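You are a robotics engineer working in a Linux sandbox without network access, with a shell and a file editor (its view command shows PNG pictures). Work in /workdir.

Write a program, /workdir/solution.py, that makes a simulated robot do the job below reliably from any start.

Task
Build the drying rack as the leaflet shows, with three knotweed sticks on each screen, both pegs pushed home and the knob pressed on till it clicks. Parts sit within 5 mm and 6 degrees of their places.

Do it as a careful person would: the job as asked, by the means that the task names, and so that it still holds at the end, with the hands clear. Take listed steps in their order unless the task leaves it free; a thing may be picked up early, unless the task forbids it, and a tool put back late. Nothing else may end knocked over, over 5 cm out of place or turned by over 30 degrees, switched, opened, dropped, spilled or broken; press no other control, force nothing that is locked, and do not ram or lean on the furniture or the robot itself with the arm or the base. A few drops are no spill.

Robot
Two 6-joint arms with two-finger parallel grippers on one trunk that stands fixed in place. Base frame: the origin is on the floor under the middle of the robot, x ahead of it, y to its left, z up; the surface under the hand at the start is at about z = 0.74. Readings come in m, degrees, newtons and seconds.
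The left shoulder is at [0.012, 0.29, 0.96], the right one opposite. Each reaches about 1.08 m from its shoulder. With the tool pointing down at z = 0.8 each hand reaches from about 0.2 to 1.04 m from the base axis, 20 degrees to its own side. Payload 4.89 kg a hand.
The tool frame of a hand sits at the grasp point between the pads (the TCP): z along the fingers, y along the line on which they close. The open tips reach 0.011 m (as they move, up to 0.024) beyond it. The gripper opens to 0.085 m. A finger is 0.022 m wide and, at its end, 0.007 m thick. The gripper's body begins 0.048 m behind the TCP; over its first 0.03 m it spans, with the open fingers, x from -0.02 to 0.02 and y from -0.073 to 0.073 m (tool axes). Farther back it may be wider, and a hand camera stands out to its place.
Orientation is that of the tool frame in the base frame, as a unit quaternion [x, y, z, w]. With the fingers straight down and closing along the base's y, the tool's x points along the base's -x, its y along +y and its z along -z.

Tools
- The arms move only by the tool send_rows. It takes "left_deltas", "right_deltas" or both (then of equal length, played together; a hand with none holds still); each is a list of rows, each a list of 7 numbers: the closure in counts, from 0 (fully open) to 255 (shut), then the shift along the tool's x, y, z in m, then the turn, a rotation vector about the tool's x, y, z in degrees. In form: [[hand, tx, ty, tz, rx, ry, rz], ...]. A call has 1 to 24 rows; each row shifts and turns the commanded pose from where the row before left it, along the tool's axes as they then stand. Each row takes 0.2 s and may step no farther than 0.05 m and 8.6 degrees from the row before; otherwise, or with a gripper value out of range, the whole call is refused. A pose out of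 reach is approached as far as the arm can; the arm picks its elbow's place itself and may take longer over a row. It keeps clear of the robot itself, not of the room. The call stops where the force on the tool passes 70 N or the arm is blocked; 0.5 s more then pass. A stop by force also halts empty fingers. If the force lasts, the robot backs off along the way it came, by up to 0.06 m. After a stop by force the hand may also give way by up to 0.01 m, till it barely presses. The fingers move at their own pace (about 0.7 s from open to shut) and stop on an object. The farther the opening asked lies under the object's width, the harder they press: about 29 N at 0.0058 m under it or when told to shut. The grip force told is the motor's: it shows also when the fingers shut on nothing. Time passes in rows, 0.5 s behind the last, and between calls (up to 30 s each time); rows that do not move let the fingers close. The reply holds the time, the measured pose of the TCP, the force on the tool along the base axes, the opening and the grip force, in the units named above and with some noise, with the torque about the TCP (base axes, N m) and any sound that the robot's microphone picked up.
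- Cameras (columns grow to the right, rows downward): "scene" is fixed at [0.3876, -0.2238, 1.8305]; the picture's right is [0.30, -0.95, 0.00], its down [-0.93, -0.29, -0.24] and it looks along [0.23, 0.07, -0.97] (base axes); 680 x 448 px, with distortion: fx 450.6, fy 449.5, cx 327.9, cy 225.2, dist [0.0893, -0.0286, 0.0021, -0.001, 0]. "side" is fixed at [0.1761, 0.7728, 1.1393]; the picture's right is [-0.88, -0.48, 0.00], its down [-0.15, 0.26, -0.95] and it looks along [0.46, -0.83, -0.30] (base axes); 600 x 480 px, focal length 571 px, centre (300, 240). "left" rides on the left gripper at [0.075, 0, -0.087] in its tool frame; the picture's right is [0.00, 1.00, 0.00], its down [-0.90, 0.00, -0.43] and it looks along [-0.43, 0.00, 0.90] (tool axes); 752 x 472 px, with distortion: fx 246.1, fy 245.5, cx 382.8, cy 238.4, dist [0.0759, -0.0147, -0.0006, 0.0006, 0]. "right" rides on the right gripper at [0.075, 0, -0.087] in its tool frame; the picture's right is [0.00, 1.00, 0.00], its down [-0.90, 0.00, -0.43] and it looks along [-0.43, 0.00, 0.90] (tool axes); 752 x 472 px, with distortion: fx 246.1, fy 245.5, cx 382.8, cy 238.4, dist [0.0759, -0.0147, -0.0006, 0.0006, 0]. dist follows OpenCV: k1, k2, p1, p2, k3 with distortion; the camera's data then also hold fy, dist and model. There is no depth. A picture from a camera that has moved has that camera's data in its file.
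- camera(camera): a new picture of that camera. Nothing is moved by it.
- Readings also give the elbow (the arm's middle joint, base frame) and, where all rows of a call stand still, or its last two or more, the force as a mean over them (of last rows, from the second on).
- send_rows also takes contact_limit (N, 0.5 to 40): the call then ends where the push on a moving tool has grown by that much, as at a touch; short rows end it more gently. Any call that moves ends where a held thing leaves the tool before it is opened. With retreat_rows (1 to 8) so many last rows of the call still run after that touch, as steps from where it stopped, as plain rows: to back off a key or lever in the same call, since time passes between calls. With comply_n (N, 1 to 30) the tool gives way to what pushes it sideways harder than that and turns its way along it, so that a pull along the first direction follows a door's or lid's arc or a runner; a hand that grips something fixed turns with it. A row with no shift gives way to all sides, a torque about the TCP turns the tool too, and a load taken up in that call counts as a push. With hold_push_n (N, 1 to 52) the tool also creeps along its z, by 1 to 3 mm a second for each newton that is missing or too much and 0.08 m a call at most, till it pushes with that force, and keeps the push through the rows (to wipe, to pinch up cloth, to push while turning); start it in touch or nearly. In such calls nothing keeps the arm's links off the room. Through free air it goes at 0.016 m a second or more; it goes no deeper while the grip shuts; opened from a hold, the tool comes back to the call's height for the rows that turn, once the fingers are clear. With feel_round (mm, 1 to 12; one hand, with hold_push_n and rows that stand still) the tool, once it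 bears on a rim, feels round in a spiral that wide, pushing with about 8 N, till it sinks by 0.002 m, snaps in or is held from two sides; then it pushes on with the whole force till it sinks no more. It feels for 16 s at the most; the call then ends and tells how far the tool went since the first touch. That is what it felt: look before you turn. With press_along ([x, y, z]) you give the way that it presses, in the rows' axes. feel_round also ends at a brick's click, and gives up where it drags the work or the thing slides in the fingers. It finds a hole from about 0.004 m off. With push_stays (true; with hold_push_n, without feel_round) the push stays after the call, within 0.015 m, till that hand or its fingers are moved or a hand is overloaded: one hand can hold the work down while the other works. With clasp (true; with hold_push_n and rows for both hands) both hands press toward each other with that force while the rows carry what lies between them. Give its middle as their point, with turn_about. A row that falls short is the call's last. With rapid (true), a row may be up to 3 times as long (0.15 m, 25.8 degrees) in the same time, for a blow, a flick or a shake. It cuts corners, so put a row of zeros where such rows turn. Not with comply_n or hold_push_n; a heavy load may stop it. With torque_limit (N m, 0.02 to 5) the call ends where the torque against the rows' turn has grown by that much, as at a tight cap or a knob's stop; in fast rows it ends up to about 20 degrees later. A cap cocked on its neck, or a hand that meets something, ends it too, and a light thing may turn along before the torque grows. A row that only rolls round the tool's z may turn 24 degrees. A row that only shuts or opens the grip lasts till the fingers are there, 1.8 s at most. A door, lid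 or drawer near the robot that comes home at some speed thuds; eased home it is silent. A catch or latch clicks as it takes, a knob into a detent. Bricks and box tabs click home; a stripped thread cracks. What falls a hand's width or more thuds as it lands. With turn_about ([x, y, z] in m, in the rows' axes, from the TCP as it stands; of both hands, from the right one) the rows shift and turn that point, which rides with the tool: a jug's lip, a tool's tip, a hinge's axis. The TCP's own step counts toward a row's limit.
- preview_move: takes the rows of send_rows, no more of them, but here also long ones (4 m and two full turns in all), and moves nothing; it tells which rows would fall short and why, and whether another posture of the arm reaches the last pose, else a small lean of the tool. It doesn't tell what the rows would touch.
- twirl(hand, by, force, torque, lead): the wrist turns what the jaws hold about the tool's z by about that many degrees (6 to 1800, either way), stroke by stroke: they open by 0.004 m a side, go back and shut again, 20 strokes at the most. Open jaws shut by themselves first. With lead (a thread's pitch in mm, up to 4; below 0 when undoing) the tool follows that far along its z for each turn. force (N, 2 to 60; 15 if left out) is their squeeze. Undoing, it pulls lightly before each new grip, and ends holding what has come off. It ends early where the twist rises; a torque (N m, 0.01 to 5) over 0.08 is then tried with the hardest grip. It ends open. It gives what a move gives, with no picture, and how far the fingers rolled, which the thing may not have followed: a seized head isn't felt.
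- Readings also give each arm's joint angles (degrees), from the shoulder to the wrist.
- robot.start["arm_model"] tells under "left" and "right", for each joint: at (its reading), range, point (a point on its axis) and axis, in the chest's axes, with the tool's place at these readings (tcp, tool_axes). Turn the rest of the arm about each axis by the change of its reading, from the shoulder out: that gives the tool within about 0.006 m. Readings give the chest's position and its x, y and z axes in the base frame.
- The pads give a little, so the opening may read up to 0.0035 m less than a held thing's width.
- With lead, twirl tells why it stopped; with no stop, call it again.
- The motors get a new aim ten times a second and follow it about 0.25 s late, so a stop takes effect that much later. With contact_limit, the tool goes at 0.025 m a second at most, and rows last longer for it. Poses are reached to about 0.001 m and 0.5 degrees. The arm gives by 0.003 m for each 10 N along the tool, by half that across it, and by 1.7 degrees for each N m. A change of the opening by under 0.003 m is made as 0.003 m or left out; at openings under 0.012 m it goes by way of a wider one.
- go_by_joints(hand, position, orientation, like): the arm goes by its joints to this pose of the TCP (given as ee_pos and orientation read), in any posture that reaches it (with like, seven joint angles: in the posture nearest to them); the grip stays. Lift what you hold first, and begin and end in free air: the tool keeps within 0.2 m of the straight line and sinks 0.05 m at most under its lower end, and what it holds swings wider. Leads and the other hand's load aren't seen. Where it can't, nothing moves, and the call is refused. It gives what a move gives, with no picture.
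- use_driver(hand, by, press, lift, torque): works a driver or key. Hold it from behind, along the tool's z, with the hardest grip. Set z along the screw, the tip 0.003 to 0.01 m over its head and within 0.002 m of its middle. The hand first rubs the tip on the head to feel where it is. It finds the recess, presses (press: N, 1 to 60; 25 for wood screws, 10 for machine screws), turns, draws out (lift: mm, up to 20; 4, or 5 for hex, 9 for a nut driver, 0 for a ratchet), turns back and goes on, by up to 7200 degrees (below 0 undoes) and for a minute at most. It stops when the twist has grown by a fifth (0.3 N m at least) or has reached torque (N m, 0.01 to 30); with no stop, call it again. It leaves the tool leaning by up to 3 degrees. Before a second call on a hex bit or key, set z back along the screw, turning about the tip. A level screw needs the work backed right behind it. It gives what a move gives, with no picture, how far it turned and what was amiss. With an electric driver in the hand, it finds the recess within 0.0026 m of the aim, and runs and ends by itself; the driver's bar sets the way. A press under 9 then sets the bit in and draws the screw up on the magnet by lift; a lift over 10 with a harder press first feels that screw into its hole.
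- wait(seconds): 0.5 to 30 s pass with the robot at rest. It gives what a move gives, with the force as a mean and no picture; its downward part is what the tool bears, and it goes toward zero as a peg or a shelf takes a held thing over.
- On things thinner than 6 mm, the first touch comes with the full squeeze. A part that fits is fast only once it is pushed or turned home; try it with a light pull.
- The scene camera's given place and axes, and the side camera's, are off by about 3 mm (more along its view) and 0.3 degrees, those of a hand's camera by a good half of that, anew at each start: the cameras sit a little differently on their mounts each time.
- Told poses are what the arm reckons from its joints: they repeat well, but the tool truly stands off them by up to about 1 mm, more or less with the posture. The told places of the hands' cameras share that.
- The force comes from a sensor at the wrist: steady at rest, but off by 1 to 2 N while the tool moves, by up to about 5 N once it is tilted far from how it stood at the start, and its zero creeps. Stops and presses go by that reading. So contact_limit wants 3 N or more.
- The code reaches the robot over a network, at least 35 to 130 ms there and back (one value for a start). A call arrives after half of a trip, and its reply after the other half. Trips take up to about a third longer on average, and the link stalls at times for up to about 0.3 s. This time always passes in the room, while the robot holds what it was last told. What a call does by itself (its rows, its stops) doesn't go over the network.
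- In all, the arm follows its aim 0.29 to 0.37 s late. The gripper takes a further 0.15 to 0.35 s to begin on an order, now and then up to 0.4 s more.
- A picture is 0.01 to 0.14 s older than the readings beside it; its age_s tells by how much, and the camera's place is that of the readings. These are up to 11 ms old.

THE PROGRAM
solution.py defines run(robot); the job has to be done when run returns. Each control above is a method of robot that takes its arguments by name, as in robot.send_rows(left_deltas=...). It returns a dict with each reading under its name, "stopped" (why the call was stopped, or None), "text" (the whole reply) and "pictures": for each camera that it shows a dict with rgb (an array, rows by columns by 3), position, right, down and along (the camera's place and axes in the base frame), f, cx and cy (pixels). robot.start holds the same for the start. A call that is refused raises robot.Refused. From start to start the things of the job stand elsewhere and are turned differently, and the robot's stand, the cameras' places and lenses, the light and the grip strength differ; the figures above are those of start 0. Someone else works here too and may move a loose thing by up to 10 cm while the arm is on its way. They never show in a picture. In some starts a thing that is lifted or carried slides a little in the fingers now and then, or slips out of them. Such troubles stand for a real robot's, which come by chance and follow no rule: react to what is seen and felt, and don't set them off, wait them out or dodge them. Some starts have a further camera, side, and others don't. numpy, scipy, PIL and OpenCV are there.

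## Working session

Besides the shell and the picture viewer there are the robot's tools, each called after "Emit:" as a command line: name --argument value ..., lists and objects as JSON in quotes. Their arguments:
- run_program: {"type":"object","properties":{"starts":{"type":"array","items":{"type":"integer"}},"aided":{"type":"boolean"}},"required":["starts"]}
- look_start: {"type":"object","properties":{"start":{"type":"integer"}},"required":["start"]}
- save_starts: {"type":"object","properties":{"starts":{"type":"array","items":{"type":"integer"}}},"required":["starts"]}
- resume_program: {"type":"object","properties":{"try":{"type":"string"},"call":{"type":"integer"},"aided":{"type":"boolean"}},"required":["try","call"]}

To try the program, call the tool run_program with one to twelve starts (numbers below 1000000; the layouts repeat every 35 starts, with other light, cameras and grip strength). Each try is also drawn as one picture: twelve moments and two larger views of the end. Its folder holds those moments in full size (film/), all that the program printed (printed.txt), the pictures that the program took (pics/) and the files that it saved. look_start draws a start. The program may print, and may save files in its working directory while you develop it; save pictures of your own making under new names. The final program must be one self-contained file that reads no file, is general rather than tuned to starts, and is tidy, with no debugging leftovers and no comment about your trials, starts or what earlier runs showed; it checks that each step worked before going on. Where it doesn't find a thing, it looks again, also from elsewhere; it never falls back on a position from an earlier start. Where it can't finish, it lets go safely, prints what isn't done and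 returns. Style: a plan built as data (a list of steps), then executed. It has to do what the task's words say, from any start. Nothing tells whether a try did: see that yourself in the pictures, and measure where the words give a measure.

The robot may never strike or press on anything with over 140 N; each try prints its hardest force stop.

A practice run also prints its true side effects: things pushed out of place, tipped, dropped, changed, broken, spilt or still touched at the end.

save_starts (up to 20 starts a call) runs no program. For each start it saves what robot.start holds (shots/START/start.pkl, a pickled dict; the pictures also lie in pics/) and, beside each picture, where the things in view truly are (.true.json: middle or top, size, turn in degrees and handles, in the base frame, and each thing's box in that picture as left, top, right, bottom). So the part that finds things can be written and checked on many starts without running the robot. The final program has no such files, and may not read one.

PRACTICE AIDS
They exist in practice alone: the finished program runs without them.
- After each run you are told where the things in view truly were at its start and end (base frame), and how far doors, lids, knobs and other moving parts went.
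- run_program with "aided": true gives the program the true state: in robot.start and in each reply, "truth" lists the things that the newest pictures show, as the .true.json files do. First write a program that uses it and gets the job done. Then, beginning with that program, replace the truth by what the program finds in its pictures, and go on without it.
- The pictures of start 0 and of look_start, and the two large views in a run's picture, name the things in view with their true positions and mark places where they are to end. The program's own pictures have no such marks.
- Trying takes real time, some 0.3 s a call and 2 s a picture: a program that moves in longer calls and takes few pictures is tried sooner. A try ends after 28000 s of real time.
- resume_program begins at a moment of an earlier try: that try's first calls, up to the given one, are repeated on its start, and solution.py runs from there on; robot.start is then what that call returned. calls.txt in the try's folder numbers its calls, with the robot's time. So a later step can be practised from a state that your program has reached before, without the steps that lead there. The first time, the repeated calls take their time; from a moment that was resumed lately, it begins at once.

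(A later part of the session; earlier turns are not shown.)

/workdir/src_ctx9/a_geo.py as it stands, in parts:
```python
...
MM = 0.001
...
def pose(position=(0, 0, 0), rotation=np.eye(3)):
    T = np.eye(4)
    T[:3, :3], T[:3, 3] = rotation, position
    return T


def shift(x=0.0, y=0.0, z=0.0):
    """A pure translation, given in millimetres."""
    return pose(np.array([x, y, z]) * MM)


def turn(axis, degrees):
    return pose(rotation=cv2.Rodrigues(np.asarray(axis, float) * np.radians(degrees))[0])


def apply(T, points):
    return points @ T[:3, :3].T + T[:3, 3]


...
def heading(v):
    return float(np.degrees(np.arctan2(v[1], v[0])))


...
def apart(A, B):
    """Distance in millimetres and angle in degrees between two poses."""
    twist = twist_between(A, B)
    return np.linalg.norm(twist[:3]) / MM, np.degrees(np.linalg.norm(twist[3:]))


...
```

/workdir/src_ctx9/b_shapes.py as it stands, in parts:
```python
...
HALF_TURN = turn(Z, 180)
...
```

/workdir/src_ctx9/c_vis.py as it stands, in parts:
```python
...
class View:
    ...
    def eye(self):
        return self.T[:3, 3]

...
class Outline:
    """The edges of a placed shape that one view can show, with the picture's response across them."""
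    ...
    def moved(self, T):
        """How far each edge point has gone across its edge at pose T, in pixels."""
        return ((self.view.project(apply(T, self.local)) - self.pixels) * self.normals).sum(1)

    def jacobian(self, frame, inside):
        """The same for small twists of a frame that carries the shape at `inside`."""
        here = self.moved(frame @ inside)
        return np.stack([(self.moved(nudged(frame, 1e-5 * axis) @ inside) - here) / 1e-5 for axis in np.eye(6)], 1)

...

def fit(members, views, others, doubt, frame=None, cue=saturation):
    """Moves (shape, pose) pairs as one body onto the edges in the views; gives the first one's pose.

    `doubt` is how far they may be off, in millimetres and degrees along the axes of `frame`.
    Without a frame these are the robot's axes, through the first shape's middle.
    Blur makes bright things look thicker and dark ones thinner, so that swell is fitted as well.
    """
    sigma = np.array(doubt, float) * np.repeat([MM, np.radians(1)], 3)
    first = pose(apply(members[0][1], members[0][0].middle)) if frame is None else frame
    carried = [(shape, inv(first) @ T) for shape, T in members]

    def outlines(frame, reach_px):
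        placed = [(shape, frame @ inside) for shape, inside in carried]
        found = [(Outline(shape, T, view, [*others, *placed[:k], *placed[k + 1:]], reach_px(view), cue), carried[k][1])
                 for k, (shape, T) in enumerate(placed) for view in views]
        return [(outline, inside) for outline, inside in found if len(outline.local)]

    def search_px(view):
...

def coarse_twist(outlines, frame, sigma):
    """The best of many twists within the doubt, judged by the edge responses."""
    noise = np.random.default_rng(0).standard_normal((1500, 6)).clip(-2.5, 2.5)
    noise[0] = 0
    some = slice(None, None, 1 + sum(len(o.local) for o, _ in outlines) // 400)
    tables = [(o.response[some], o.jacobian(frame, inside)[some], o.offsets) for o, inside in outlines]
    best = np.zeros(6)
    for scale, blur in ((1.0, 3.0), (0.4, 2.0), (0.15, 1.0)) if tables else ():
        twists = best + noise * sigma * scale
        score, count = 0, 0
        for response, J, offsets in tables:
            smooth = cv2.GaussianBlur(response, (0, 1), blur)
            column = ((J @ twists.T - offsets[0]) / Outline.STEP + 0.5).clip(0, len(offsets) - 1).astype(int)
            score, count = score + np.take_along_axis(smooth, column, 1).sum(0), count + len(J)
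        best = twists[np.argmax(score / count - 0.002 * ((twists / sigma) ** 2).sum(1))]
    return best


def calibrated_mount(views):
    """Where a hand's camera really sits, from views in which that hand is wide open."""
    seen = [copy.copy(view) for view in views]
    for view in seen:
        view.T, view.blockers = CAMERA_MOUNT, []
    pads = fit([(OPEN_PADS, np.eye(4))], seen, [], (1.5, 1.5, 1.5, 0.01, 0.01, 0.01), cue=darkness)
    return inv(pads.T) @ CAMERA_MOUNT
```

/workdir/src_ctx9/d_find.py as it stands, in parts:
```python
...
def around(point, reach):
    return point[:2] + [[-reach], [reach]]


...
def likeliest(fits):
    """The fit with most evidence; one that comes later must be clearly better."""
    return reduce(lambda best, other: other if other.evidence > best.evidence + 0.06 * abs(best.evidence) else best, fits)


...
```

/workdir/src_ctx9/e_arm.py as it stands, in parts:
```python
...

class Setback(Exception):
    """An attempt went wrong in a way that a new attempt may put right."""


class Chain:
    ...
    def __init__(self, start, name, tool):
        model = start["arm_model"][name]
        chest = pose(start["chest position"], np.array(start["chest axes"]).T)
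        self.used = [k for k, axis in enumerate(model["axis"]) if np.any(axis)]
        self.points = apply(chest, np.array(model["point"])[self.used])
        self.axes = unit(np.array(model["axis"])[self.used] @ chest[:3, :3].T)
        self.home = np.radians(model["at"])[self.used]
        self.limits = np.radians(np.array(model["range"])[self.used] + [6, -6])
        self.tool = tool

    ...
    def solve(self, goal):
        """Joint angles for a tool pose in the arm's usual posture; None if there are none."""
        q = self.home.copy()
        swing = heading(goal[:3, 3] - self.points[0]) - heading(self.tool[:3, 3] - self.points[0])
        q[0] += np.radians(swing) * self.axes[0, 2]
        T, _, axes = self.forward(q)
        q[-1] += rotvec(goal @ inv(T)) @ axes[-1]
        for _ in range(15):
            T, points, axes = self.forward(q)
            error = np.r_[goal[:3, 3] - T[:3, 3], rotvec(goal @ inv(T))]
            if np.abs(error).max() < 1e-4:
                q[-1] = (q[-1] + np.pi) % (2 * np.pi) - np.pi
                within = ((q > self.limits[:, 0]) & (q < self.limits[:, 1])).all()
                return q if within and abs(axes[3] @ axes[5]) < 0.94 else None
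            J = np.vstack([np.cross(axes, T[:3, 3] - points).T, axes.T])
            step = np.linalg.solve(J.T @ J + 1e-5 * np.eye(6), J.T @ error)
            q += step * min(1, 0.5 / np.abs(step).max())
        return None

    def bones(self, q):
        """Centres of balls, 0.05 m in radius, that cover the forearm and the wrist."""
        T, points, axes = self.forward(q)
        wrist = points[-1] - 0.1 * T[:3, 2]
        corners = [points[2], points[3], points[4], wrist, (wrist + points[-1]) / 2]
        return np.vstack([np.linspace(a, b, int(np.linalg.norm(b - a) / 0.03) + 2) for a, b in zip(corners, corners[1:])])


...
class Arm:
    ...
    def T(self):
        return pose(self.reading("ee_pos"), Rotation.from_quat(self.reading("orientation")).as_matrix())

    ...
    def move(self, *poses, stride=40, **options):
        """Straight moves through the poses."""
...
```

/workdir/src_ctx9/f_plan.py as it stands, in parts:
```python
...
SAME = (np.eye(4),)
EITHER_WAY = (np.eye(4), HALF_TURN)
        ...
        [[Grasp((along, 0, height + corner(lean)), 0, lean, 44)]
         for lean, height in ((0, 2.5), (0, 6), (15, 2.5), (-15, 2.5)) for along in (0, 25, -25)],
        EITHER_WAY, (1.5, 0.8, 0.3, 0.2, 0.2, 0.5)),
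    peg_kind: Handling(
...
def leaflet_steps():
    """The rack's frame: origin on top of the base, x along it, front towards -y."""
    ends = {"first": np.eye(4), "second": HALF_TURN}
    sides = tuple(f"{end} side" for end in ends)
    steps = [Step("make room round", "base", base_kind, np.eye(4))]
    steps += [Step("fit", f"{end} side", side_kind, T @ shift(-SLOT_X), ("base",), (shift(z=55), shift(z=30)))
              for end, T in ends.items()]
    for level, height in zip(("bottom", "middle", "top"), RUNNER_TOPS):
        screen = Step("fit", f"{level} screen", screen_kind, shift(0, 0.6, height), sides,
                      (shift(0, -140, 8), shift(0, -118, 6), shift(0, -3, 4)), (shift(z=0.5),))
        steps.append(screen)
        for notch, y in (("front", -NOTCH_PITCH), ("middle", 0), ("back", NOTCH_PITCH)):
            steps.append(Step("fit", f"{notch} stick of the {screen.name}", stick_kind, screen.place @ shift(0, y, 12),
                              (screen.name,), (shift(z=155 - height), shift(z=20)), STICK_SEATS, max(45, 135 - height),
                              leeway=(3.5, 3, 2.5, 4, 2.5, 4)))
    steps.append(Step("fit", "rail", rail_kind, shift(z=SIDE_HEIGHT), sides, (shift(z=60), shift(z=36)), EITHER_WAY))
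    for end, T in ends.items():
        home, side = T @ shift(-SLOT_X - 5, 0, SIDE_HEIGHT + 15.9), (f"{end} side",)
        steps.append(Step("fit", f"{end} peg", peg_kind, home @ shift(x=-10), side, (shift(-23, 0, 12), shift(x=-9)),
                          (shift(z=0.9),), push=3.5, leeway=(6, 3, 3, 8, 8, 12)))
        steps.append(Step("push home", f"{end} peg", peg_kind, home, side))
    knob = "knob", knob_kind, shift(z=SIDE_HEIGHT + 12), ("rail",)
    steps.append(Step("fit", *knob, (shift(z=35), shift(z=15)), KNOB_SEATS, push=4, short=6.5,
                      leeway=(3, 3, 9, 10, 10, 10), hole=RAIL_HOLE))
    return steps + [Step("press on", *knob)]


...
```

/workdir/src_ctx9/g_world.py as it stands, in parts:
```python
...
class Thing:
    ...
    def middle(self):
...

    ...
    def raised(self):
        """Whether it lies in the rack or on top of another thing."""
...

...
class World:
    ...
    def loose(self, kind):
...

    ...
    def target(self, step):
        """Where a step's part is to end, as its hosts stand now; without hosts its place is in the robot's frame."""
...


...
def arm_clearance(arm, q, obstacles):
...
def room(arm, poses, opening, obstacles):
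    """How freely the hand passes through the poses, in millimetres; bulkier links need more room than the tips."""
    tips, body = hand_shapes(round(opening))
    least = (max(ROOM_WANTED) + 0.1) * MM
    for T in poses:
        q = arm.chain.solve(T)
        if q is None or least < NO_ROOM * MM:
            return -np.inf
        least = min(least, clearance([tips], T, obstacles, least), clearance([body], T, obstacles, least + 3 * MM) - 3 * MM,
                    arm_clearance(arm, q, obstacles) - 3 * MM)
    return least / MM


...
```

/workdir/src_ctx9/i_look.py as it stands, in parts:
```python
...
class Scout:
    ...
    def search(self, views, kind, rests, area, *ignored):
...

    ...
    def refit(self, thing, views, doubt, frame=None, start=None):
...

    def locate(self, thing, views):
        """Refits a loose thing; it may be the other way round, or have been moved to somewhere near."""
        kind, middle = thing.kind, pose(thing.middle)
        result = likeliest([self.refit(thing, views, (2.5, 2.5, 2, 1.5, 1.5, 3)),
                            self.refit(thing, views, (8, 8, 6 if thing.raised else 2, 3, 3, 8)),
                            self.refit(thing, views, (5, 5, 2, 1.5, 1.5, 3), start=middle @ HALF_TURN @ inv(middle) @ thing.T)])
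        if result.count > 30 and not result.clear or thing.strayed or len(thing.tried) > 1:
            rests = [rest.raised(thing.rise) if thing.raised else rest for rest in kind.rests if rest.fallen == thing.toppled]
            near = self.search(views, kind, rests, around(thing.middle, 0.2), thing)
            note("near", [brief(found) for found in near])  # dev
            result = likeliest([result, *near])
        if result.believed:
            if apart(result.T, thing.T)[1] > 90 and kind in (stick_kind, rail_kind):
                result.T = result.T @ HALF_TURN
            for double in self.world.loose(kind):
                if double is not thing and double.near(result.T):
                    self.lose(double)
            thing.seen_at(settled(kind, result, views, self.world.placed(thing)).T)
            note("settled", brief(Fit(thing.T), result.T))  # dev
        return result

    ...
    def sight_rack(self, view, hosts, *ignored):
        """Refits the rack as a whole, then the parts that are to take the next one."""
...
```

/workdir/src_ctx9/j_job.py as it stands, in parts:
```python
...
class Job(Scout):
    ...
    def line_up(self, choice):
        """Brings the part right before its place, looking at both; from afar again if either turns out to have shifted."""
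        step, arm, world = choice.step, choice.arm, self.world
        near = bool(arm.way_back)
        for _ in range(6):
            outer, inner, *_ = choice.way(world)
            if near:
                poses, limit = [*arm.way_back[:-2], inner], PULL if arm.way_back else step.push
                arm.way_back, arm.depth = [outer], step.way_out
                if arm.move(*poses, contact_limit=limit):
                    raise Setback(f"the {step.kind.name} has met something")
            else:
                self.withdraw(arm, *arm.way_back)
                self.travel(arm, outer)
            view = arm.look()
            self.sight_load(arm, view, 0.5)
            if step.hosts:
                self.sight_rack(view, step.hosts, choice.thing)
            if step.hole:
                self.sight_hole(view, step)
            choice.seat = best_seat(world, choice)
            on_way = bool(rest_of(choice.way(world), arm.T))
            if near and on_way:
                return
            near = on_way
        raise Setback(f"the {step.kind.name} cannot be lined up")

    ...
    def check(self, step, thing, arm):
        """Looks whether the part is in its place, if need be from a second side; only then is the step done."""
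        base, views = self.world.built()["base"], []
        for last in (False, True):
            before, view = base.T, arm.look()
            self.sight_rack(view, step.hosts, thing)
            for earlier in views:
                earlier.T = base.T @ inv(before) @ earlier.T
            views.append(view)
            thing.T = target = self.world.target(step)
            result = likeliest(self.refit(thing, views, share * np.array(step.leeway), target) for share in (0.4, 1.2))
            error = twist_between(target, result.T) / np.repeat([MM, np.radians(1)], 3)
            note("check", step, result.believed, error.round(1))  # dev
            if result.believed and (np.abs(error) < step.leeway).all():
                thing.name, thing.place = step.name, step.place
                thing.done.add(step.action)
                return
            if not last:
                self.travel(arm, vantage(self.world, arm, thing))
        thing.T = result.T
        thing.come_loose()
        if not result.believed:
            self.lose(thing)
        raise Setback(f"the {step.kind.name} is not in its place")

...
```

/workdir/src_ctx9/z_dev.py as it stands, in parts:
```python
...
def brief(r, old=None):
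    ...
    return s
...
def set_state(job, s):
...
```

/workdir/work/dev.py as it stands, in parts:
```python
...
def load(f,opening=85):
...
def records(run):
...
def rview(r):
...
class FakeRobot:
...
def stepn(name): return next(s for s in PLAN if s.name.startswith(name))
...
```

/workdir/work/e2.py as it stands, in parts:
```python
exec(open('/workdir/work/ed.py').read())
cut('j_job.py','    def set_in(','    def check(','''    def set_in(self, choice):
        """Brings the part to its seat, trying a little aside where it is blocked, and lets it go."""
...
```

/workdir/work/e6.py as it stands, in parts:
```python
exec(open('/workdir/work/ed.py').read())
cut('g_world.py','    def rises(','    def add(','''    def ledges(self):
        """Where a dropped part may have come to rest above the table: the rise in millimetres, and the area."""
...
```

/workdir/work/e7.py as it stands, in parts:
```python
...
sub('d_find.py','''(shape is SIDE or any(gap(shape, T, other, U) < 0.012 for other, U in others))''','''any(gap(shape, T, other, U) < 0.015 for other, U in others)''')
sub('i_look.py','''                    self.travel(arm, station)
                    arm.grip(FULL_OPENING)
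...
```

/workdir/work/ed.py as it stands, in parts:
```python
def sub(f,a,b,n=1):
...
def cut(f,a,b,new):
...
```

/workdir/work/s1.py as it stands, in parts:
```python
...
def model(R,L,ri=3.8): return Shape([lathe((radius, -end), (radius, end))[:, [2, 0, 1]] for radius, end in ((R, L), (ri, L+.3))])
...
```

```bash
cd /workdir; cat work/t_close.py; cat work/two.sh; cat work/dev.py; cat work/ed.py; cat work/build.py
```

```text
# t_close.py part nparts kinds n : perturb the believed pose before a close look, see whether locate gets back to the same place
import os; os.environ['OPENBLAS_NUM_THREADS']='1'; os.environ['OMP_NUM_THREADS']='1'
exec(open('/workdir/work/dev.py').read())
import re
cv2.setNumThreads(1)
note=lambda *a:None
part,parts=int(sys.argv[1]),int(sys.argv[2]); kinds=sys.argv[3].split(','); per=int(sys.argv[4])
runs=sorted(d.split('/')[-1] for d in glob.glob('/workdir/runs/028_start*')+glob.glob('/workdir/runs/030_start*'))
stat=Counter(); cpu=Counter()
for run in runs[part::parts]:
    A=records(run); L=open(f'/workdir/runs/{run}/log.txt').read().splitlines(); rng=np.random.default_rng(int(run.split('start')[1]))
    looks={}
    for i,l in enumerate(L):
        m=re.match(r'\[(\d+)\] refit (\w+) e([\d.]+) c([\d.]+) n\d+ at \[(.*?)\]',l)
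        if m and ' pic ' in L[i-1] and 'settled' in L[i+3] and float(m[3])>0.45: looks.setdefault(m[2],[]).append((int(m[1]),np.array(eval(m[5]))/1000))
    start=pickle.load(open(f'/workdir/runs/{run}/state_0.pkl','rb'))['start']
    for k in kinds:
        for c,p in looks.get(k,[])[:2]:
            r=A[c]; v=rview(r)
            def fresh():
                job=Job(FakeRobot(start)); set_state(job,r)
                return job,min((t for t in job.world.things if t.kind.name==k),key=lambda t:np.linalg.norm(t.T[:3,3]-p))
            job,th=fresh(); job.locate(th,[v]); ref=Thing(th.kind,th.T)
            for n in range(per):
                job,th=fresh(); d=rng.uniform(8,45); a=rng.choice([0,90,180,270,rng.uniform(0,360),rng.uniform(0,360)])+heading(ref.T[:,0]); rot=rng.choice([0,0,rng.uniform(-12,12)])+(180 if k=='side' and rng.random()<0.3 else 0)
                M=pose(ref.middle); th.T=shift(d*np.cos(np.radians(a)),d*np.sin(np.radians(a)))@M@turn(Z,rot)@inv(M)@ref.T
                if any(o is not th and o.kind is th.kind and gap(*o.placed,*th.placed)<0 for o in job.world.things): continue
                t=time.process_time(); res=job.locate(th,[v]); cpu[k]+=time.process_time()-t
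                err=th.kind.shape.distances(apply(inv(ref.T)@th.T,th.kind.shape.skeleton)).min(1).max()*1000
                out='lost' if not res.believed else 'ok' if err<2.5 else 'WRONG'
                stat[k,out]+=1
                if out!='ok': print(run,c,k,out,'d %.0f a %.0f rot %.0f'%(d,(a-heading(ref.T[:,0]))%360,rot),'err %.0f'%err,'e%.2f c%.2f'%(res.edges,res.colour),flush=True)
print(sorted(stat.items()),{k:round(v) for k,v in cpu.items()})
#!/bin/bash
# two.sh script args... : run both halves in parallel
s=$1; shift
python /workdir/work/$s 0 2 "$@" > /tmp/h0.txt 2>&1 &
python /workdir/work/$s 1 2 "$@" > /tmp/h1.txt 2>&1
wait; cat /tmp/h0.txt /tmp/h1.txt
import sys,json,glob,time,pickle,os
for _f in sorted(glob.glob('/workdir/'+os.environ.get('SRC','src')+'/*.py')): exec(compile(open(_f).read(),_f,'exec'))
np.set_printoptions(precision=3,suppress=True,linewidth=170)
def load(f,opening=85):
    f=f.replace('.png','').replace('.json','')
    d=json.load(open(f+'.json')); d['rgb']=cv2.imread(f+'.png')[:,:,::-1]; v=View(d); v.name=f
    if 'left' in f or 'right' in f: v.blockers=[(sh,v.T@inv(CAMERA_MOUNT)) for sh in hand_shapes(opening)]
    return v
def truth(s):
    T={}
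    for c in ['scene','left','right','side']:
        try: d=json.load(open(f'/workdir/shots/{s}/pics/000_{c}.true.json'))
        except: continue
        for t in d['things']: T[(t['name'],tuple(t['centre']))]=t
    return list(T.values())
def img(v): return np.clip(255*(v.rgb/255)**0.8,0,255).astype(np.uint8)[:,:,::-1].copy()
def draw(shape,T,views,others=(),tile=400,pad=15,text=""):
    ims=[]
    for v in views:
        o=Outline(shape,T,v,others,3,saturation)
        if not len(o.local): continue
        lo=o.pixels.min(0)-pad; hi=o.pixels.max(0)+pad; s=tile/(hi-lo).max()
        A=np.array([[s,0,-lo[0]*s],[0,s,-lo[1]*s]])
        im=cv2.warpAffine(img(v),A,(tile,tile),flags=cv2.INTER_CUBIC)
        for p,b in zip((o.pixels-lo)*s,o.bare): cv2.circle(im,(int(p[0]*8),int(p[1]*8)),7,(255,0,0) if b else (0,255,255),-1,cv2.LINE_AA,3)
        cv2.putText(im,text,(3,14),0,0.45,(0,0,255),1)
        ims.append(im)
    return ims
def tiles(ims,cols,out='/workdir/work/m.png'):
    ims=ims+[0*ims[0]]*(-len(ims)%cols)
    cv2.imwrite(out,np.vstack([np.hstack(ims[i:i+cols]) for i in range(0,len(ims),cols)]))
def survey(s): return [load(f) for f in sorted(glob.glob(f'/workdir/runs/007_start{s}/pics/*.png')) if 'scene' not in f and 'side' not in f and '000_' not in f]
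def calib(V):
    for h in ('left','right'):
        W=[v for v in V if h in v.name]
        if W:
            m=calibrated_mount(W)
            for v in W: v.T=v.T@inv(CAMERA_MOUNT)@m
    return V
def records(run):
    out=[]
    with open(f'/workdir/runs/{run}/views.pkl','rb') as f:
        while True:
            try: out.append(pickle.load(f))
            except EOFError: break
    pics=sorted((p for p in glob.glob(f'/workdir/runs/{run}/pics/*.png') if '/000_' not in p and ('left' in p or 'right' in p)),key=lambda p:int(p.split('/')[-1].split('_')[0]))
    pics=pics[len(pics)-len(out):]
    for r,p in zip(out,pics):
        r['file']=p
    return {r['call']:r for r in out}
def rview(r):
    v=load(r['file']); a=r['arms'][r['arm']=='right']
    v.told=v.T
    v.T=r['T']@(CAMERA_MOUNT if a['mount'] is None else a['mount']); v.blockers=[(s,r['T']) for s in hand_shapes(round(r['opening']))]
    return v
def rworld(r):
    w=World(); w.things=[Thing(KINDS[k],T,n,p) for k,T,n,p in r['things']]; w.fixtures+=[(SIDE_HOLDER,T) for T in r['fixtures']]+[(CLEATS,t.T) for t in w.things if t.kind is mat_kinds[1]]
    return w
def show(T): return f"{(T[:3,3]*1000).round(1).tolist()} r{np.degrees(rotvec(T)).round(2).tolist()}"
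def overlay(v,placed,box=None,scale=3,others=()):
    im=img(v)
    if box is None: box=(0,0,*v.size)
    x0,y0,x1,y1=box
    im=cv2.resize(im[y0:y1,x0:x1],None,fx=scale,fy=scale,interpolation=cv2.INTER_CUBIC)
    for k,(s,T) in enumerate(placed):
        o=Outline(s,T,v,[*others,*placed[:k],*placed[k+1:]],3,saturation)
        for p,b in zip((o.pixels+0.5-(x0,y0))*scale-0.5,o.bare): cv2.circle(im,(int(p[0]*8),int(p[1]*8)),7,(255,0,0) if b else (0,255,255),-1,cv2.LINE_AA,3)
    return im
class FakeRobot:
    Refused=KeyError
    def __init__(s,start): s.start=start
def job_at(path):
    st=pickle.load(open(path,'rb')); job=Job(FakeRobot(st['start'])); set_state(job,st); DEV['job']=job; return job
def stepn(name): return next(s for s in PLAN if s.name.startswith(name))
def layout_views(s):
    if s<12: return calib(survey(s))
    run=glob.glob(f'/workdir/runs/0[12][90]_start{s}')[0].split('/')[-1]
    arms=pickle.load(open(f'/workdir/work/lay/{s}.pkl','rb'))['arms']; V=[]
    for r in records(run).values():
        r['arms']=arms; V.append(rview(r))
    return V
def sub(f,a,b,n=1):
    f='/workdir/src/'+f if '/' not in f else f
    s=open(f).read(); assert s.count(a)>=1,(f,a); open(f,'w').write(s.replace(a,b) if n==0 else s.replace(a,b,n))
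def cut(f,a,b,new):
    f='/workdir/src/'+f if '/' not in f else f
    s=open(f).read(); i=s.index(a); j=s.index(b,i) if b else len(s); open(f,'w').write(s[:i]+new+s[j:])
import sys,glob,json,re
final='final' in sys.argv
out=''
for f in sorted(glob.glob('/workdir/src/*.py')):
    if final and 'z_dev' in f: continue
    s=open(f).read()
    if final: s=''.join(l for l in s.splitlines(True) if not l.rstrip().endswith('# dev'))
    out+=s
compile(out,'solution.py','exec')
open('/workdir/solution.py','w').write(out)
json.dump(dict(a.split('=',1) for a in sys.argv[1:] if '=' in a),open('/workdir/work/dev.json','w'))
print('built',len(out.splitlines()),'lines', 'final' if final else 'dev')
```

```bash
cd /workdir; cat > /tmp/e1.py <<'EOF'
exec(open('/workdir/work/ed.py').read())
sub('c_vis.py','''    Without a frame these are the robot's axes, through the first shape's middle.
''','''    Without a frame these are level axes through the first shape's middle, turned the way it lies.
''')
sub('c_vis.py','''    first = pose(apply(members[0][1], members[0][0].middle)) if frame is None else frame
''','''    first = level_axes(*members[0]) if frame is None else frame
''')
sub('c_vis.py','''def fit(members,''','''def level_axes(shape, T):
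    return pose(apply(T, shape.middle)) @ turn(Z, heading(T[:, int(abs(T[2, 0]) > 0.8)]))


def fit(members,''')
cut('c_vis.py','def coarse_twist','def calibrated_mount','''def coarse_twist(outlines, frame, sigma):
    """The best of many twists within the doubt, judged by the edge responses.

    Long edges match all along their length, so each axis is also swept through the whole doubt.
    """
    noise = np.random.default_rng(0).standard_normal((1200, 6)).clip(-2.5, 2.5)
    noise[0] = 0
    sweep = np.linspace(-2.5, 2.5, 81)[:, None] * sigma
    some = slice(None, None, 1 + sum(len(o.local) for o, _ in outlines) // 400)
    tables = [(o.response[some], o.jacobian(frame, inside)[some], o.offsets) for o, inside in outlines]

    def best_of(twists, blur):
        score, count = 0, 0
        for response, J, offsets in tables:
            smooth = cv2.GaussianBlur(response, (0, 1), blur)
            column = ((J @ twists.T - offsets[0]) / Outline.STEP + 0.5).clip(0, len(offsets) - 1).astype(int)
            score, count = score + np.take_along_axis(smooth, column, 1).sum(0), count + len(J)
        return twists[np.argmax(score / count - 0.002 * ((twists / sigma) ** 2).sum(1))]

    best = np.zeros(6)
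    for scale, blur in ((1.0, 3.0), (0.4, 2.0), (0.15, 1.0)) if tables else ():
        best = best_of(best + noise * sigma * scale, blur)
        best = best_of(np.vstack([best, *(np.where(axis, sweep, best) for axis in np.eye(6))]), max(blur, 2))
    return best


''')
EOF
python /tmp/e1.py; time work/two.sh t_close.py side,screen,stick,rail,peg,knob 2
```

```text
028_start194 30 side WRONG d 19 a 270 rot 180 err 20 e0.49 c0.75
028_start197 113 stick WRONG d 23 a 0 rot 0 err 18 e0.46 c0.75
028_start197 313 rail WRONG d 28 a 0 rot 0 err 39 e0.48 c0.70
028_start202 30 side WRONG d 21 a 90 rot -5 err 19 e0.46 c0.94
028_start202 30 side WRONG d 29 a 76 rot -4 err 19 e0.46 c0.94
028_start202 89 stick WRONG d 11 a 270 rot 0 err 13 e0.43 c0.81
028_start207 315 rail WRONG d 29 a 180 rot 0 err 39 e0.45 c0.74
030_start300 30 side WRONG d 33 a 137 rot 0 err 25 e0.37 c0.93
030_start300 30 side WRONG d 26 a 250 rot 0 err 20 e0.51 c0.75
030_start300 340 rail WRONG d 36 a 180 rot 0 err 39 e0.46 c0.73
030_start302 49 side WRONG d 20 a 49 rot 0 err 13 e0.53 c0.89
030_start302 800 knob WRONG d 24 a 180 rot -6 err 12 e0.40 c0.86
030_start308 58 side WRONG d 33 a 90 rot 180 err 34 e0.46 c0.89
030_start310 30 side lost d 27 a 180 rot 174 err 33 e0.32 c0.34
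030_start310 88 stick WRONG d 9 a 336 rot 0 err 8 e0.62 c0.70
030_start310 91 stick WRONG d 24 a 0 rot 0 err 8 e0.64 c0.71
[(('knob', 'WRONG'), 1), (('knob', 'ok'), 21), (('peg', 'ok'), 40), (('rail', 'WRONG'), 3), (('rail', 'ok'), 21), (('screen', 'ok'), 40), (('side', 'WRONG'), 7), (('side', 'lost'), 1), (('side', 'ok'), 38), (('stick', 'WRONG'), 4), (('stick', 'ok'), 35)] {'side': 22, 'screen': 21, 'stick': 11, 'rail': 10, 'peg': 35, 'knob': 12}
028_start198 363 peg lost d 26 a 48 rot 0 err 23 e0.04 c-0.04
028_start201 30 side lost d 45 a 193 rot 0 err 43 e0.26 c0.06
028_start203 58 side WRONG d 37 a 180 rot 0 err 51 e0.62 c0.54
028_start203 58 side WRONG d 31 a 158 rot 172 err 50 e0.36 c0.51
028_start203 266 stick WRONG d 27 a 180 rot 0 err 21 e0.53 c0.64
028_start203 522 rail WRONG d 26 a 0 rot -5 err 41 e0.43 c0.76
028_start203 541 peg WRONG d 38 a 270 rot 0 err 62 e0.73 c0.96
028_start205 30 side WRONG d 25 a 34 rot 10 err 11 e0.46 c0.88
028_start205 88 stick WRONG d 27 a 350 rot 0 err 9 e0.50 c0.60
028_start205 312 rail WRONG d 44 a 199 rot 0 err 40 e0.47 c0.70
030_start301 301 rail WRONG d 42 a 180 rot 0 err 39 e0.54 c0.66
030_start303 30 side WRONG d 16 a 90 rot 180 err 18 e0.43 c0.91
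030_start303 30 side WRONG d 24 a 270 rot 180 err 22 e0.51 c0.70
030_start309 30 side WRONG d 28 a 109 rot 0 err 25 e0.47 c0.97
030_start309 107 stick WRONG d 32 a 226 rot 0 err 5 e0.52 c0.79
030_start309 299 rail WRONG d 42 a 180 rot 0 err 40 e0.52 c0.68
030_start311 382 peg lost d 44 a 22 rot 0 err 40 e0.00 c-0.15
[(('knob', 'ok'), 20), (('peg', 'WRONG'), 1), (('peg', 'lost'), 2), (('peg', 'ok'), 35), (('rail', 'WRONG'), 4), (('rail', 'ok'), 18), (('screen', 'ok'), 42), (('side', 'WRONG'), 6), (('side', 'lost'), 1), (('side', 'ok'), 41), (('stick', 'WRONG'), 3), (('stick', 'ok'), 39)] {'side': 21, 'screen': 26, 'stick': 13, 'rail': 8, 'peg': 27, 'knob': 14}
real	2m18.106s
user	4m26.446s
sys	0m2.397s
```

```bash
cd /workdir; cat > /tmp/e1.py <<'EOF'
exec(open('/workdir/work/ed.py').read())
sub('i_look.py','''        if result.count > 30 and not result.clear or thing.strayed or len(thing.tried) > 1:
''','''        if True:
''')
EOF
python /tmp/e1.py; time work/two.sh t_close.py side,screen,stick,rail,peg,knob 2
```

```text
030_start308 58 side WRONG d 33 a 90 rot 180 err 34 e0.46 c0.89
030_start310 30 side lost d 27 a 180 rot 174 err 33 e0.32 c0.34
030_start310 88 stick WRONG d 9 a 336 rot 0 err 8 e0.62 c0.70
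030_start310 91 stick WRONG d 24 a 0 rot 0 err 8 e0.64 c0.71
[(('knob', 'ok'), 22), (('peg', 'ok'), 40), (('rail', 'ok'), 24), (('screen', 'ok'), 40), (('side', 'WRONG'), 1), (('side', 'lost'), 1), (('side', 'ok'), 44), (('stick', 'WRONG'), 2), (('stick', 'ok'), 37)] {'side': 35, 'screen': 31, 'stick': 16, 'rail': 13, 'peg': 50, 'knob': 20}
028_start201 30 side lost d 45 a 193 rot 0 err 43 e0.26 c0.06
028_start203 58 side WRONG d 37 a 180 rot 0 err 51 e0.62 c0.54
028_start203 58 side WRONG d 31 a 158 rot 172 err 50 e0.36 c0.51
028_start205 88 stick WRONG d 27 a 350 rot 0 err 9 e0.50 c0.60
[(('knob', 'ok'), 20), (('peg', 'ok'), 41), (('rail', 'ok'), 22), (('screen', 'ok'), 42), (('side', 'WRONG'), 2), (('side', 'lost'), 1), (('side', 'ok'), 45), (('stick', 'WRONG'), 1), (('stick', 'ok'), 41)] {'side': 35, 'screen': 34, 'stick': 17, 'rail': 12, 'peg': 44, 'knob': 19}
real	4m16.967s
user	8m14.510s
sys	0m4.718s
```

```bash
cd /workdir; cat work/v2.py; python work/v2.py 030_start310:88 028_start205:88 028_start203:58 030_start308:58; grep -n "^\[88\]\|^\[91\]" runs/030_start310/log.txt | cut -c1-200
```

```text
exec(open('/workdir/work/dev.py').read())
# v2.py RUN:call[r]:x0,y0,x1,y1 ...
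ims=[]
for a in sys.argv[1:]:
    run,c,*bx=a.split(':'); A=records(run); bx=eval(bx[0]) if bx else (140,0,612,472); sc=480/(bx[2]-bx[0])
    raw=c.endswith('r'); r=A[int(c.rstrip('r'))]; v=rview(r); w=rworld(r)
    im=overlay(v,[] if raw else [t.placed for t in w.things if not t.kind.shape.plain],bx,sc); cv2.putText(im,a[4:],(3,20),0,0.6,(0,0,255),2); ims.append(cv2.resize(im,(480,480)))
tiles(ims,min(3,len(ims)))
179:[88]   pic r told-tool [-0.01, -0.32, 0.76] 0.05
180:[88] refit stick e0.63 c0.71 n122 at [553.5, -150.0, 752.0] h115.4 d[-0.4, 0.1, -0.1] r[-0.5, -0.2, 0.3]
181:[88] refit stick e0.62 c0.71 n122 at [553.5, -150.1, 752.2] h115.4 d[-0.4, -0.0, 0.2] r[-0.7, -0.3, 0.3]
182:[88] refit stick e0.56 c0.65 n98 at [551.0, -145.4, 752.6] h-63.9 d[-2.9, 4.7, 0.6] r[0.2, -0.5, -179.1]
183:[88] settled e0.00 c0.00 n0 at [553.0, -148.1, 747.8] h116.0 d[-0.5, 1.9, -4.1] r[3.0, 7.1, 0.3]
185:[91]   pic r told-tool [0.53, -0.16, 0.59] 0.16
186:[91] refit stick e0.62 c0.70 n243 at [553.1, -149.5, 750.5] h115.5 d[0.1, -1.4, 2.6] r[-4.4, -1.5, -0.5]
187:[91] refit stick e0.62 c0.71 n246 at [553.4, -150.2, 752.3] h115.4 d[0.3, -2.1, 4.5] r[-6.0, -1.2, -0.6]
188:[91] refit stick e0.61 c0.70 n243 at [553.1, -149.5, 750.5] h-64.5 d[0.1, -1.4, 2.7] r[-2.4, 6.9, 179.3]
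189:[91] settled e0.00 c0.00 n0 at [553.3, -150.0, 751.9] h115.4 d[0.2, -0.5, 1.4] r[1.6, -5.0, 0.4]
```

View /workdir/work/m.png

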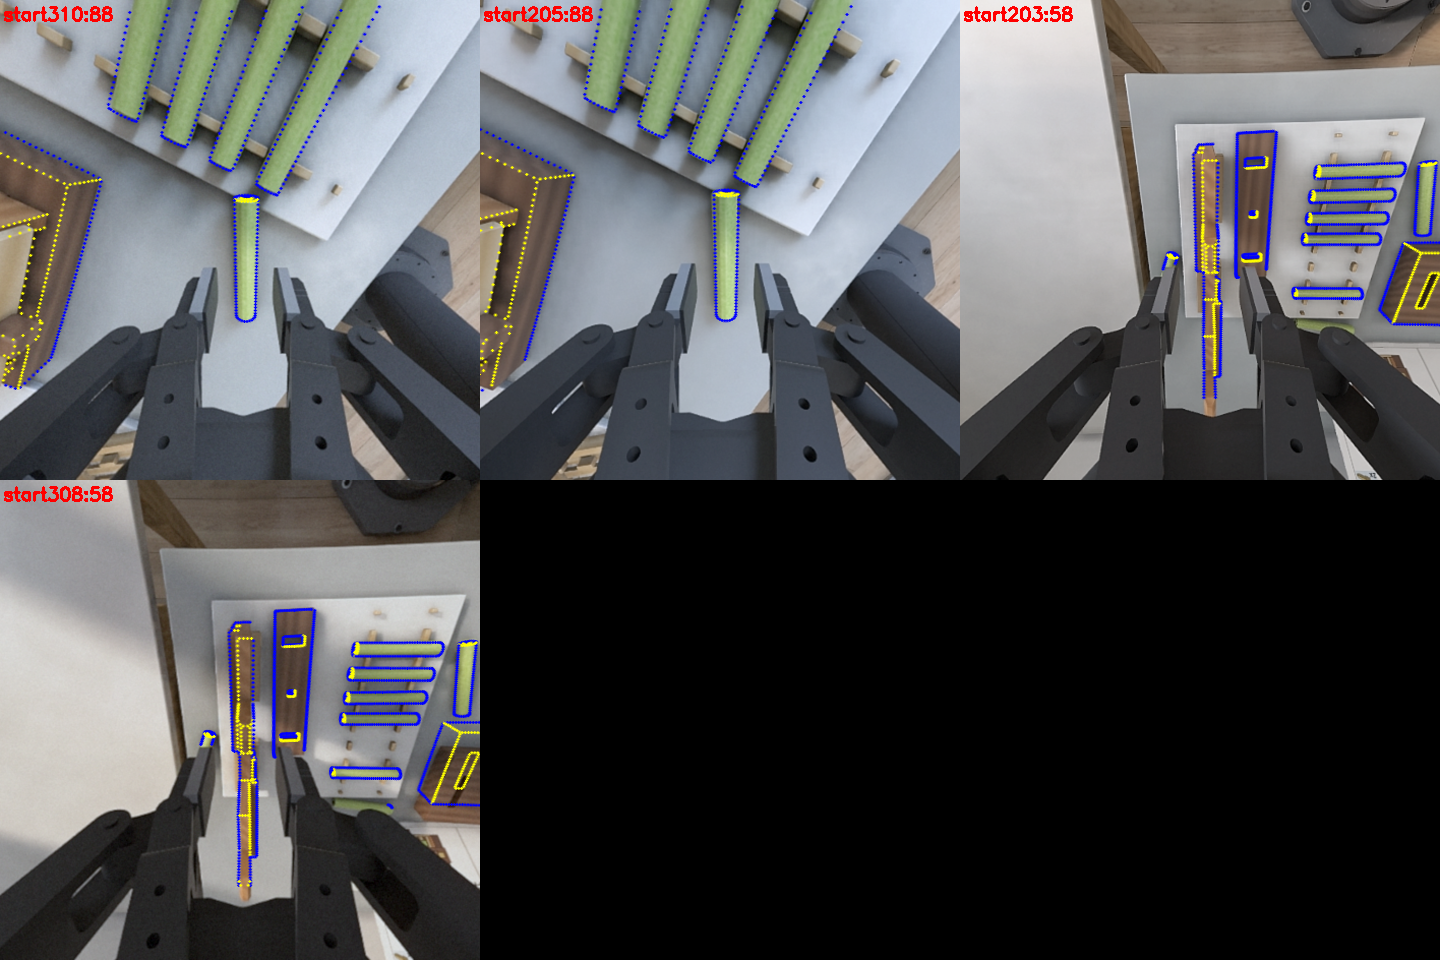

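```bash
cd /workdir; cat > work/t_turn.py <<'EOF'
import os; os.environ['OPENBLAS_NUM_THREADS']='1'; os.environ['OMP_NUM_THREADS']='1'
exec(open('/workdir/work/dev.py').read())
import re
cv2.setNumThreads(1)
note=lambda *a:None
part,parts=int(sys.argv[1]),int(sys.argv[2])
runs=sorted(d.split('/')[-1] for d in glob.glob('/workdir/runs/028_start*')+glob.glob('/workdir/runs/030_start*'))
for run in runs[part::parts]:
    A=records(run); L=open(f'/workdir/runs/{run}/log.txt').read().splitlines()
    start=pickle.load(open(f'/workdir/runs/{run}/state_0.pkl','rb'))['start']
    out=[]
    for l in L:
        m=re.match(r'\[(\d+)\] check fit the (\w+ side) (\w+)',l)
        if m:
            r=A[int(m[1])]; v=rview(r); job=Job(FakeRobot(start)); set_state(job,r); step=stepn(m[2])
            T=job.world.target(step); th=min(job.world.loose(side_kind),key=lambda t:np.linalg.norm(t.T[:3,3]-T[:3,3]))
            job.sight_rack(v,step.hosts,th); T=job.world.target(step); th.T=T
            a=job.refit(th,[v],0.4*np.array(step.leeway),T); b=job.refit(th,[v],0.4*np.array(step.leeway),T,T@HALF_TURN)
            out.append('%s e%.2f/%.2f ev %.0f/%.0f'%(m[1],a.edges,b.edges,a.evidence,b.evidence))
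    print(run,' | '.join(out),flush=True)
EOF
work/two.sh t_turn.py
```

```text
028_start194 83 e0.52/0.34 ev 48/18 | 102 e0.49/0.33 ev 40/16
028_start197 45 e0.53/0.38 ev 51/23 | 64 e0.52/0.34 ev 47/16
028_start199 45 e0.54/0.37 ev 54/22 | 64 e0.55/0.39 ev 57/24
028_start202 45 e0.56/0.37 ev 49/19 | 64 e0.57/0.37 ev 51/19
028_start204 49 e0.47/0.33 ev 43/16 | 68 e0.48/0.32 ev 45/16
028_start207 49 e0.53/0.35 ev 46/17 | 68 e0.51/0.32 ev 44/14
030_start300 45 e0.53/0.33 ev 45/14 | 102 e0.51/0.33 ev 43/18
030_start302 45 e0.51/0.35 ev 48/19 | 64 e0.47/0.32 ev 42/14
030_start304 45 e0.59/0.40 ev 62/25 | 68 e0.58/0.39 ev 61/24
030_start306 56 e0.35/0.46 ev 17/37 | 79 e0.56/0.37 ev 55/21
030_start308 76 e0.45/0.30 ev 29/10 | 95 e0.47/0.31 ev 38/18
030_start310 45 e0.54/0.36 ev 51/20 | 64 e0.55/0.37 ev 54/21
028_start196 
028_start198 45 e0.53/0.35 ev 51/19 | 64 e0.53/0.36 ev 48/18
028_start201 54 e0.62/0.40 ev 68/24 | 77 e0.60/0.41 ev 63/26
028_start203 77 e0.59/0.38 ev 52/20 | 96 e0.58/0.37 ev 54/19
028_start205 45 e0.55/0.38 ev 55/23 | 64 e0.57/0.39 ev 57/22
028_start209 45 e0.56/0.38 ev 58/24 | 64 e0.58/0.39 ev 60/25
030_start301 45 e0.48/0.32 ev 40/15 | 64 e0.53/0.35 ev 45/13
030_start303 45 e0.54/0.36 ev 52/19 | 64 e0.54/0.36 ev 49/19
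030_start305 73 e0.50/0.34 ev 47/18 | 92 e0.48/0.32 ev 45/14
030_start307 49 e0.56/0.38 ev 48/20 | 68 e0.58/0.39 ev 54/22
030_start309 45 e0.58/0.40 ev 61/25 | 64 e0.57/0.36 ev 61/21
030_start311 68 e0.58/0.39 ev 62/25 | 87 e0.59/0.41 ev 64/27
```

```bash
cd /workdir; python - <<'EOF'
import pickle
s=pickle.load(open('runs/030_start300/state_0.pkl','rb'))['start']
for n in ('left','right'):
    m=s['arm_model'][n]
    for k in m: print(n,k,m[k])
EOF
cat work/p1.py; cat work/both.sh
```

```text
left at [15.94, 10.36, 0.0, 101.6, 111.96, 89.99, 15.94]
left range [[-170.0, 170.0], [-95.0, 112.0], [0.0, 0.0], [2.0, 164.0], [-66.0, 273.0], [-170.0, 170.0], [-175.0, 175.0]]
left point [[0.06, 0.42, 0.0], [0.0221, 0.2873, 0.0], [0.0221, 0.2873, 0.0], [0.1316, 0.3923, 0.4181], [0.4811, 0.2924, 0.2715], [0.4463, 0.1703, 0.2715], [0.5424, 0.1429, 0.1715]]
left axis [[0.0, 0.0, -1.0], [0.2746, 0.9616, 0.0], [0.0, 0.0, 0.0], [0.2746, 0.9616, 0.0], [-0.2746, -0.9616, 0.0], [0.9616, -0.2746, 0.0], [0.0001, 0.0002, 1.0]]
left slides [False, False, False, False, False, False, False]
left tcp [0.5424, 0.1428, 0.0294]
left tool_axes [[-1.0, -0.0001, 0.0001], [-0.0001, 1.0, -0.0002], [-0.0001, -0.0002, -1.0]]
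right at [-8.56, -2.8, 0.0, 109.9, 107.13, 89.99, -8.55]
right range [[-170.0, 170.0], [-95.0, 112.0], [0.0, 0.0], [2.0, 164.0], [-66.0, 273.0], [-170.0, 170.0], [-175.0, 175.0]]
right point [[0.06, -0.42, 0.0], [0.0805, -0.2835, 0.0], [0.0805, -0.2835, 0.0], [0.0406, -0.41, 0.4245], [0.411, -0.4657, 0.3092], [0.4299, -0.3402, 0.3092], [0.5289, -0.355, 0.2092]]
right axis [[0.0, 0.0, 1.0], [0.1488, 0.9889, 0.0], [0.0, 0.0, 0.0], [0.1488, 0.9889, 0.0], [-0.1488, -0.9889, 0.0], [-0.9889, 0.1488, -0.0004], [0.0004, 0.0001, -1.0]]
right slides [False, False, False, False, False, False, False]
right tcp [0.5289, -0.355, 0.0672]
right tool_axes [[-1.0, 0.0001, -0.0004], [0.0001, 1.0, 0.0001], [0.0004, 0.0001, -1.0]]
exec(open('/workdir/work/dev.py').read())
os.chdir('/tmp')
def note(*a): LOG.append(a)
def teleport(arm,T):
    q=arm.chain.solve(T); r=dict(arm.reply); full=np.array(r[f'{arm.name}_joint angles'],float); full[arm.chain.used]=np.degrees(q)
    r[f'{arm.name}_joint angles']=full; r[f'{arm.name}_ee_pos']=T[:3,3]; r[f'{arm.name}_orientation']=Rotation.from_matrix(T[:3,:3]).as_quat(); arm.reply=r
def opening(arm,w): arm.reply=dict(arm.reply); arm.reply[f'{arm.name}_grip_width']=w/1000
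def dump(job,s,tag,**k): pickle.dump(dict(state_of(job),start=pickle.load(open(f'/workdir/work/lay/{s}.pkl','rb'))['start'],**k),open(f'/tmp/{tag}.pkl','wb'))
def play(c):
    t=c.thing; step=c.step; l=LOG[-1]; out.append(f"{c.arm.name[0]}{l[5]}"+{1.4:'',0.3:'~',-1.0:'!'}[l[3]])
    try:
        for a in job.arms:
            if a is not c.arm:
                goal=PARKING[a.name]; who=a
                if apart(a.T,goal)[0]>20: route(a,goal,w.placed())
                teleport(a,goal)
        who=c.arm; opening(c.arm,c.opening); goal=c.taking@shift(z=-HOVER); route(c.arm,goal,w.placed()); teleport(c.arm,shift(z=HOVER)@c.taking)
        opening(c.arm,c.grasp.width); c.arm.load,c.arm.in_hand=t,inv(c.grasp.hold); W=way(w,step,c.seat,c.arm.in_hand); goal=W[0]
        route(c.arm,W[0],w.placed(t)); teleport(c.arm,W[-1]@shift(z=-step.way_out))
    except Setback as e: out.append(f'[ROUTE {c.arm.load is not None}]'); dump(job,s,f'route_{s}',goal=goal,T=who.T,who=who.name,opening=who.opening)
    c.arm.load=None; t.T=w.target(step)@(c.seat if step.action!='fit' else np.eye(4))
def relay(step,t):
    t1=time.time(); c=choose_relay(w,job.arms,step,t); out.append(f'<relay {t.kind.name} {time.time()-t1:.0f}s'+(show(c.step.place) if c else ' NONE'))
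    if c: play(c)
    out.append('>')
def route(*a):
    if next(routes(*a),None) is None: raise Setback("x")
for s in map(int,sys.argv[1:]):
    job=job_at(f'/workdir/work/lay/{s}.pkl'); w=job.world; out=[]; t0=time.time(); LOG=[]
    for t in w.loose(stick_kind):
        if any(gap(STICK,t.T,m.kind.shape,m.T)<-2*MM for m in w.things if m.kind in mat_kinds) and abs(t.T[2,3]-0.748)<0.002: t.T=shift(z=9)@t.T
    for a in job.arms: teleport(a,PARKING[a.name])
    finished=w.foreseen(PLAN)
    for kind,last in {l.kind:l for l in PLAN if l.action=='fit'}.items():
        for t in w.loose(kind) if kind is not side_kind else ():
            if hemmed_in(finished,job.arms,t) and not hemmed_in(w.foreseen([]),job.arms,t): relay(last,t)
    out.append('|')
    for step in PLAN:
        if step.action=='push home': w.built()[step.name].T=w.target(step); w.built()[step.name].place=step.place
        if step.action!='fit': continue
        things=w.loose(step.kind)
        c=choose(w,job.arms,step,things) if things else None
        for t in things:
            if c is None: relay(step,t); c=choose(w,job.arms,step,[t])
        if c is None:
            if things: dump(job,s,f'no_{s}_{step.name.replace(" ","_")}')
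            out.append(f"[{'NO' if things else 'unseen'} {step.name[:12]}]"); t=things[0] if things else Thing(step.kind,np.eye(4))
            if not things: w.things.append(t)
        else: t=c.thing; play(c)
        t.T=w.target(step); t.name,t.place=step.name,step.place
    print(s,' '.join(out),f'{time.time()-t0:.0f}s',flush=True)
#!/bin/bash
# both.sh script [layouts...] : runs on two cores
export OMP_NUM_THREADS=1 OPENBLAS_NUM_THREADS=1; sc=$1; shift; L=(${@:-$(seq 0 34)}); n=$(( (${#L[@]}+1)/2 ))
(python /workdir/work/$sc ${L[@]:0:$n} > /tmp/a.txt 2>&1 & python /workdir/work/$sc ${L[@]:$n} > /tmp/b.txt 2>&1; wait); cat /tmp/a.txt /tmp/b.txt | cut -c1-${W:-200}
```

```bash
cd /workdir; cat > /tmp/e1.py <<'EOF'
exec(open('/workdir/work/ed.py').read())
# joint limits
sub('e_arm.py','''        self.limits = np.radians(np.array(model["range"])[self.used] + [6, -6])
''','''        self.limits = np.array(model["range"])[self.used]
        self.limits[4] = WRIST_RANGE
''')
sub('e_arm.py','''class Setback(Exception):''','''WRIST_RANGE = (14, 166)


class Setback(Exception):''')
sub('e_arm.py','''

WRIST_RANGE''','''

WRIST_RANGE''')
sub('e_arm.py','''                within = ((q > self.limits[:, 0]) & (q < self.limits[:, 1])).all()
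                return q if within and abs(axes[3] @ axes[5]) < 0.94 else None
''','''                return q if self.slack(q) > 1.5 else None
''')
sub('e_arm.py','''    def bones(self, q):''','''    def slack(self, q):
        """The degrees that are left to the nearest end of a joint's range."""
        return ((self.limits - np.degrees(q)[:, None]) * [-1, 1]).min()

    def bones(self, q):''')
sub('g_world.py','''    """How freely the hand passes through the poses, in millimetres; bulkier links need more room than the tips."""
''','''    """How freely the hand passes through the poses, in millimetres.

    Bulkier links need more room than the tips, and a joint near its end counts as a millimetre for each degree.
    """
''')
sub('g_world.py','''                    arm_clearance(arm, q, obstacles) - 3 * MM)
''','''                    arm_clearance(arm, q, obstacles) - 3 * MM, (arm.chain.slack(q) - 4.5) * MM)
''')
# peg
sub('f_plan.py','''(shift(-23, 0, 12), shift(x=-9)),
                          (shift(z=0.9),), push=3.5, leeway=(6, 3, 3, 8, 8, 12)))''','''(shift(-23, 0, 12), shift(-22, 0, 0.5)),
                          (shift(z=0.9),), push=3.5, leeway=(9, 3, 3, 8, 8, 12)))''')
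sub('j_job.py','''                if arm.move(*poses, contact_limit=limit):
''','''                if arm.move(*poses, contact_limit=limit) and apart(arm.T, inner)[0] > 2.5:
''')
# locate
cut('i_look.py','''        """Refits a loose thing; it may be''','''        if result.believed:
            if apart''','''        """Refits a loose thing and searches round about: it may be the other way round, or have been moved."""
        kind, middle = thing.kind, pose(thing.middle)
        rests = [rest.raised(thing.rise) if thing.raised else rest for rest in kind.rests if rest.fallen == thing.toppled]
        result = likeliest([self.refit(thing, views, (2.5, 2.5, 2, 1.5, 1.5, 3)),
                            self.refit(thing, views, (8, 8, 6 if thing.raised else 2, 3, 3, 8)),
                            self.refit(thing, views, (8, 8, 2, 1.5, 1.5, 3), start=middle @ HALF_TURN @ inv(middle) @ thing.T),
                            *self.search(views, kind, rests, around(thing.middle, 0.2), thing)])
        note("located", brief(result, thing.T))  # dev
''')
sub('j_job.py','''            result = likeliest(self.refit(thing, views, share * np.array(step.leeway), target) for share in (0.4, 1.2))
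''','''            result = likeliest(self.refit(thing, views, share * np.array(step.leeway), target, target @ end)
                               for end in (EITHER_WAY if step.kind is side_kind else SAME) for share in (0.4, 1.2))
''')
sub('f_plan.py','''         for lean, height in ((0, 2.5), (0, 6), (15, 2.5), (-15, 2.5)) for along in (0, 25, -25)],
''','''         for places in ((0, 25, -25), (45, -45, 88, -88))
         for lean, height in ((0, 2.5), (0, 6), (15, 2.5), (-15, 2.5)) for along in places],
''')
sub('work/t_close.py' if 0 else '/workdir/work/t_close.py',"'settled' in L[i+3]","any('settled' in x for x in L[i+3:i+5])")
EOF
python /tmp/e1.py; sed -n 1,12p src/e_arm.py
```

```text
# ---------------------------------------------------------------------------
# An arm: kinematics, moves, grip and camera
# ---------------------------------------------------------------------------

WRIST_RANGE = (14, 166)


class Setback(Exception):
    """An attempt went wrong in a way that a new attempt may put right."""
```

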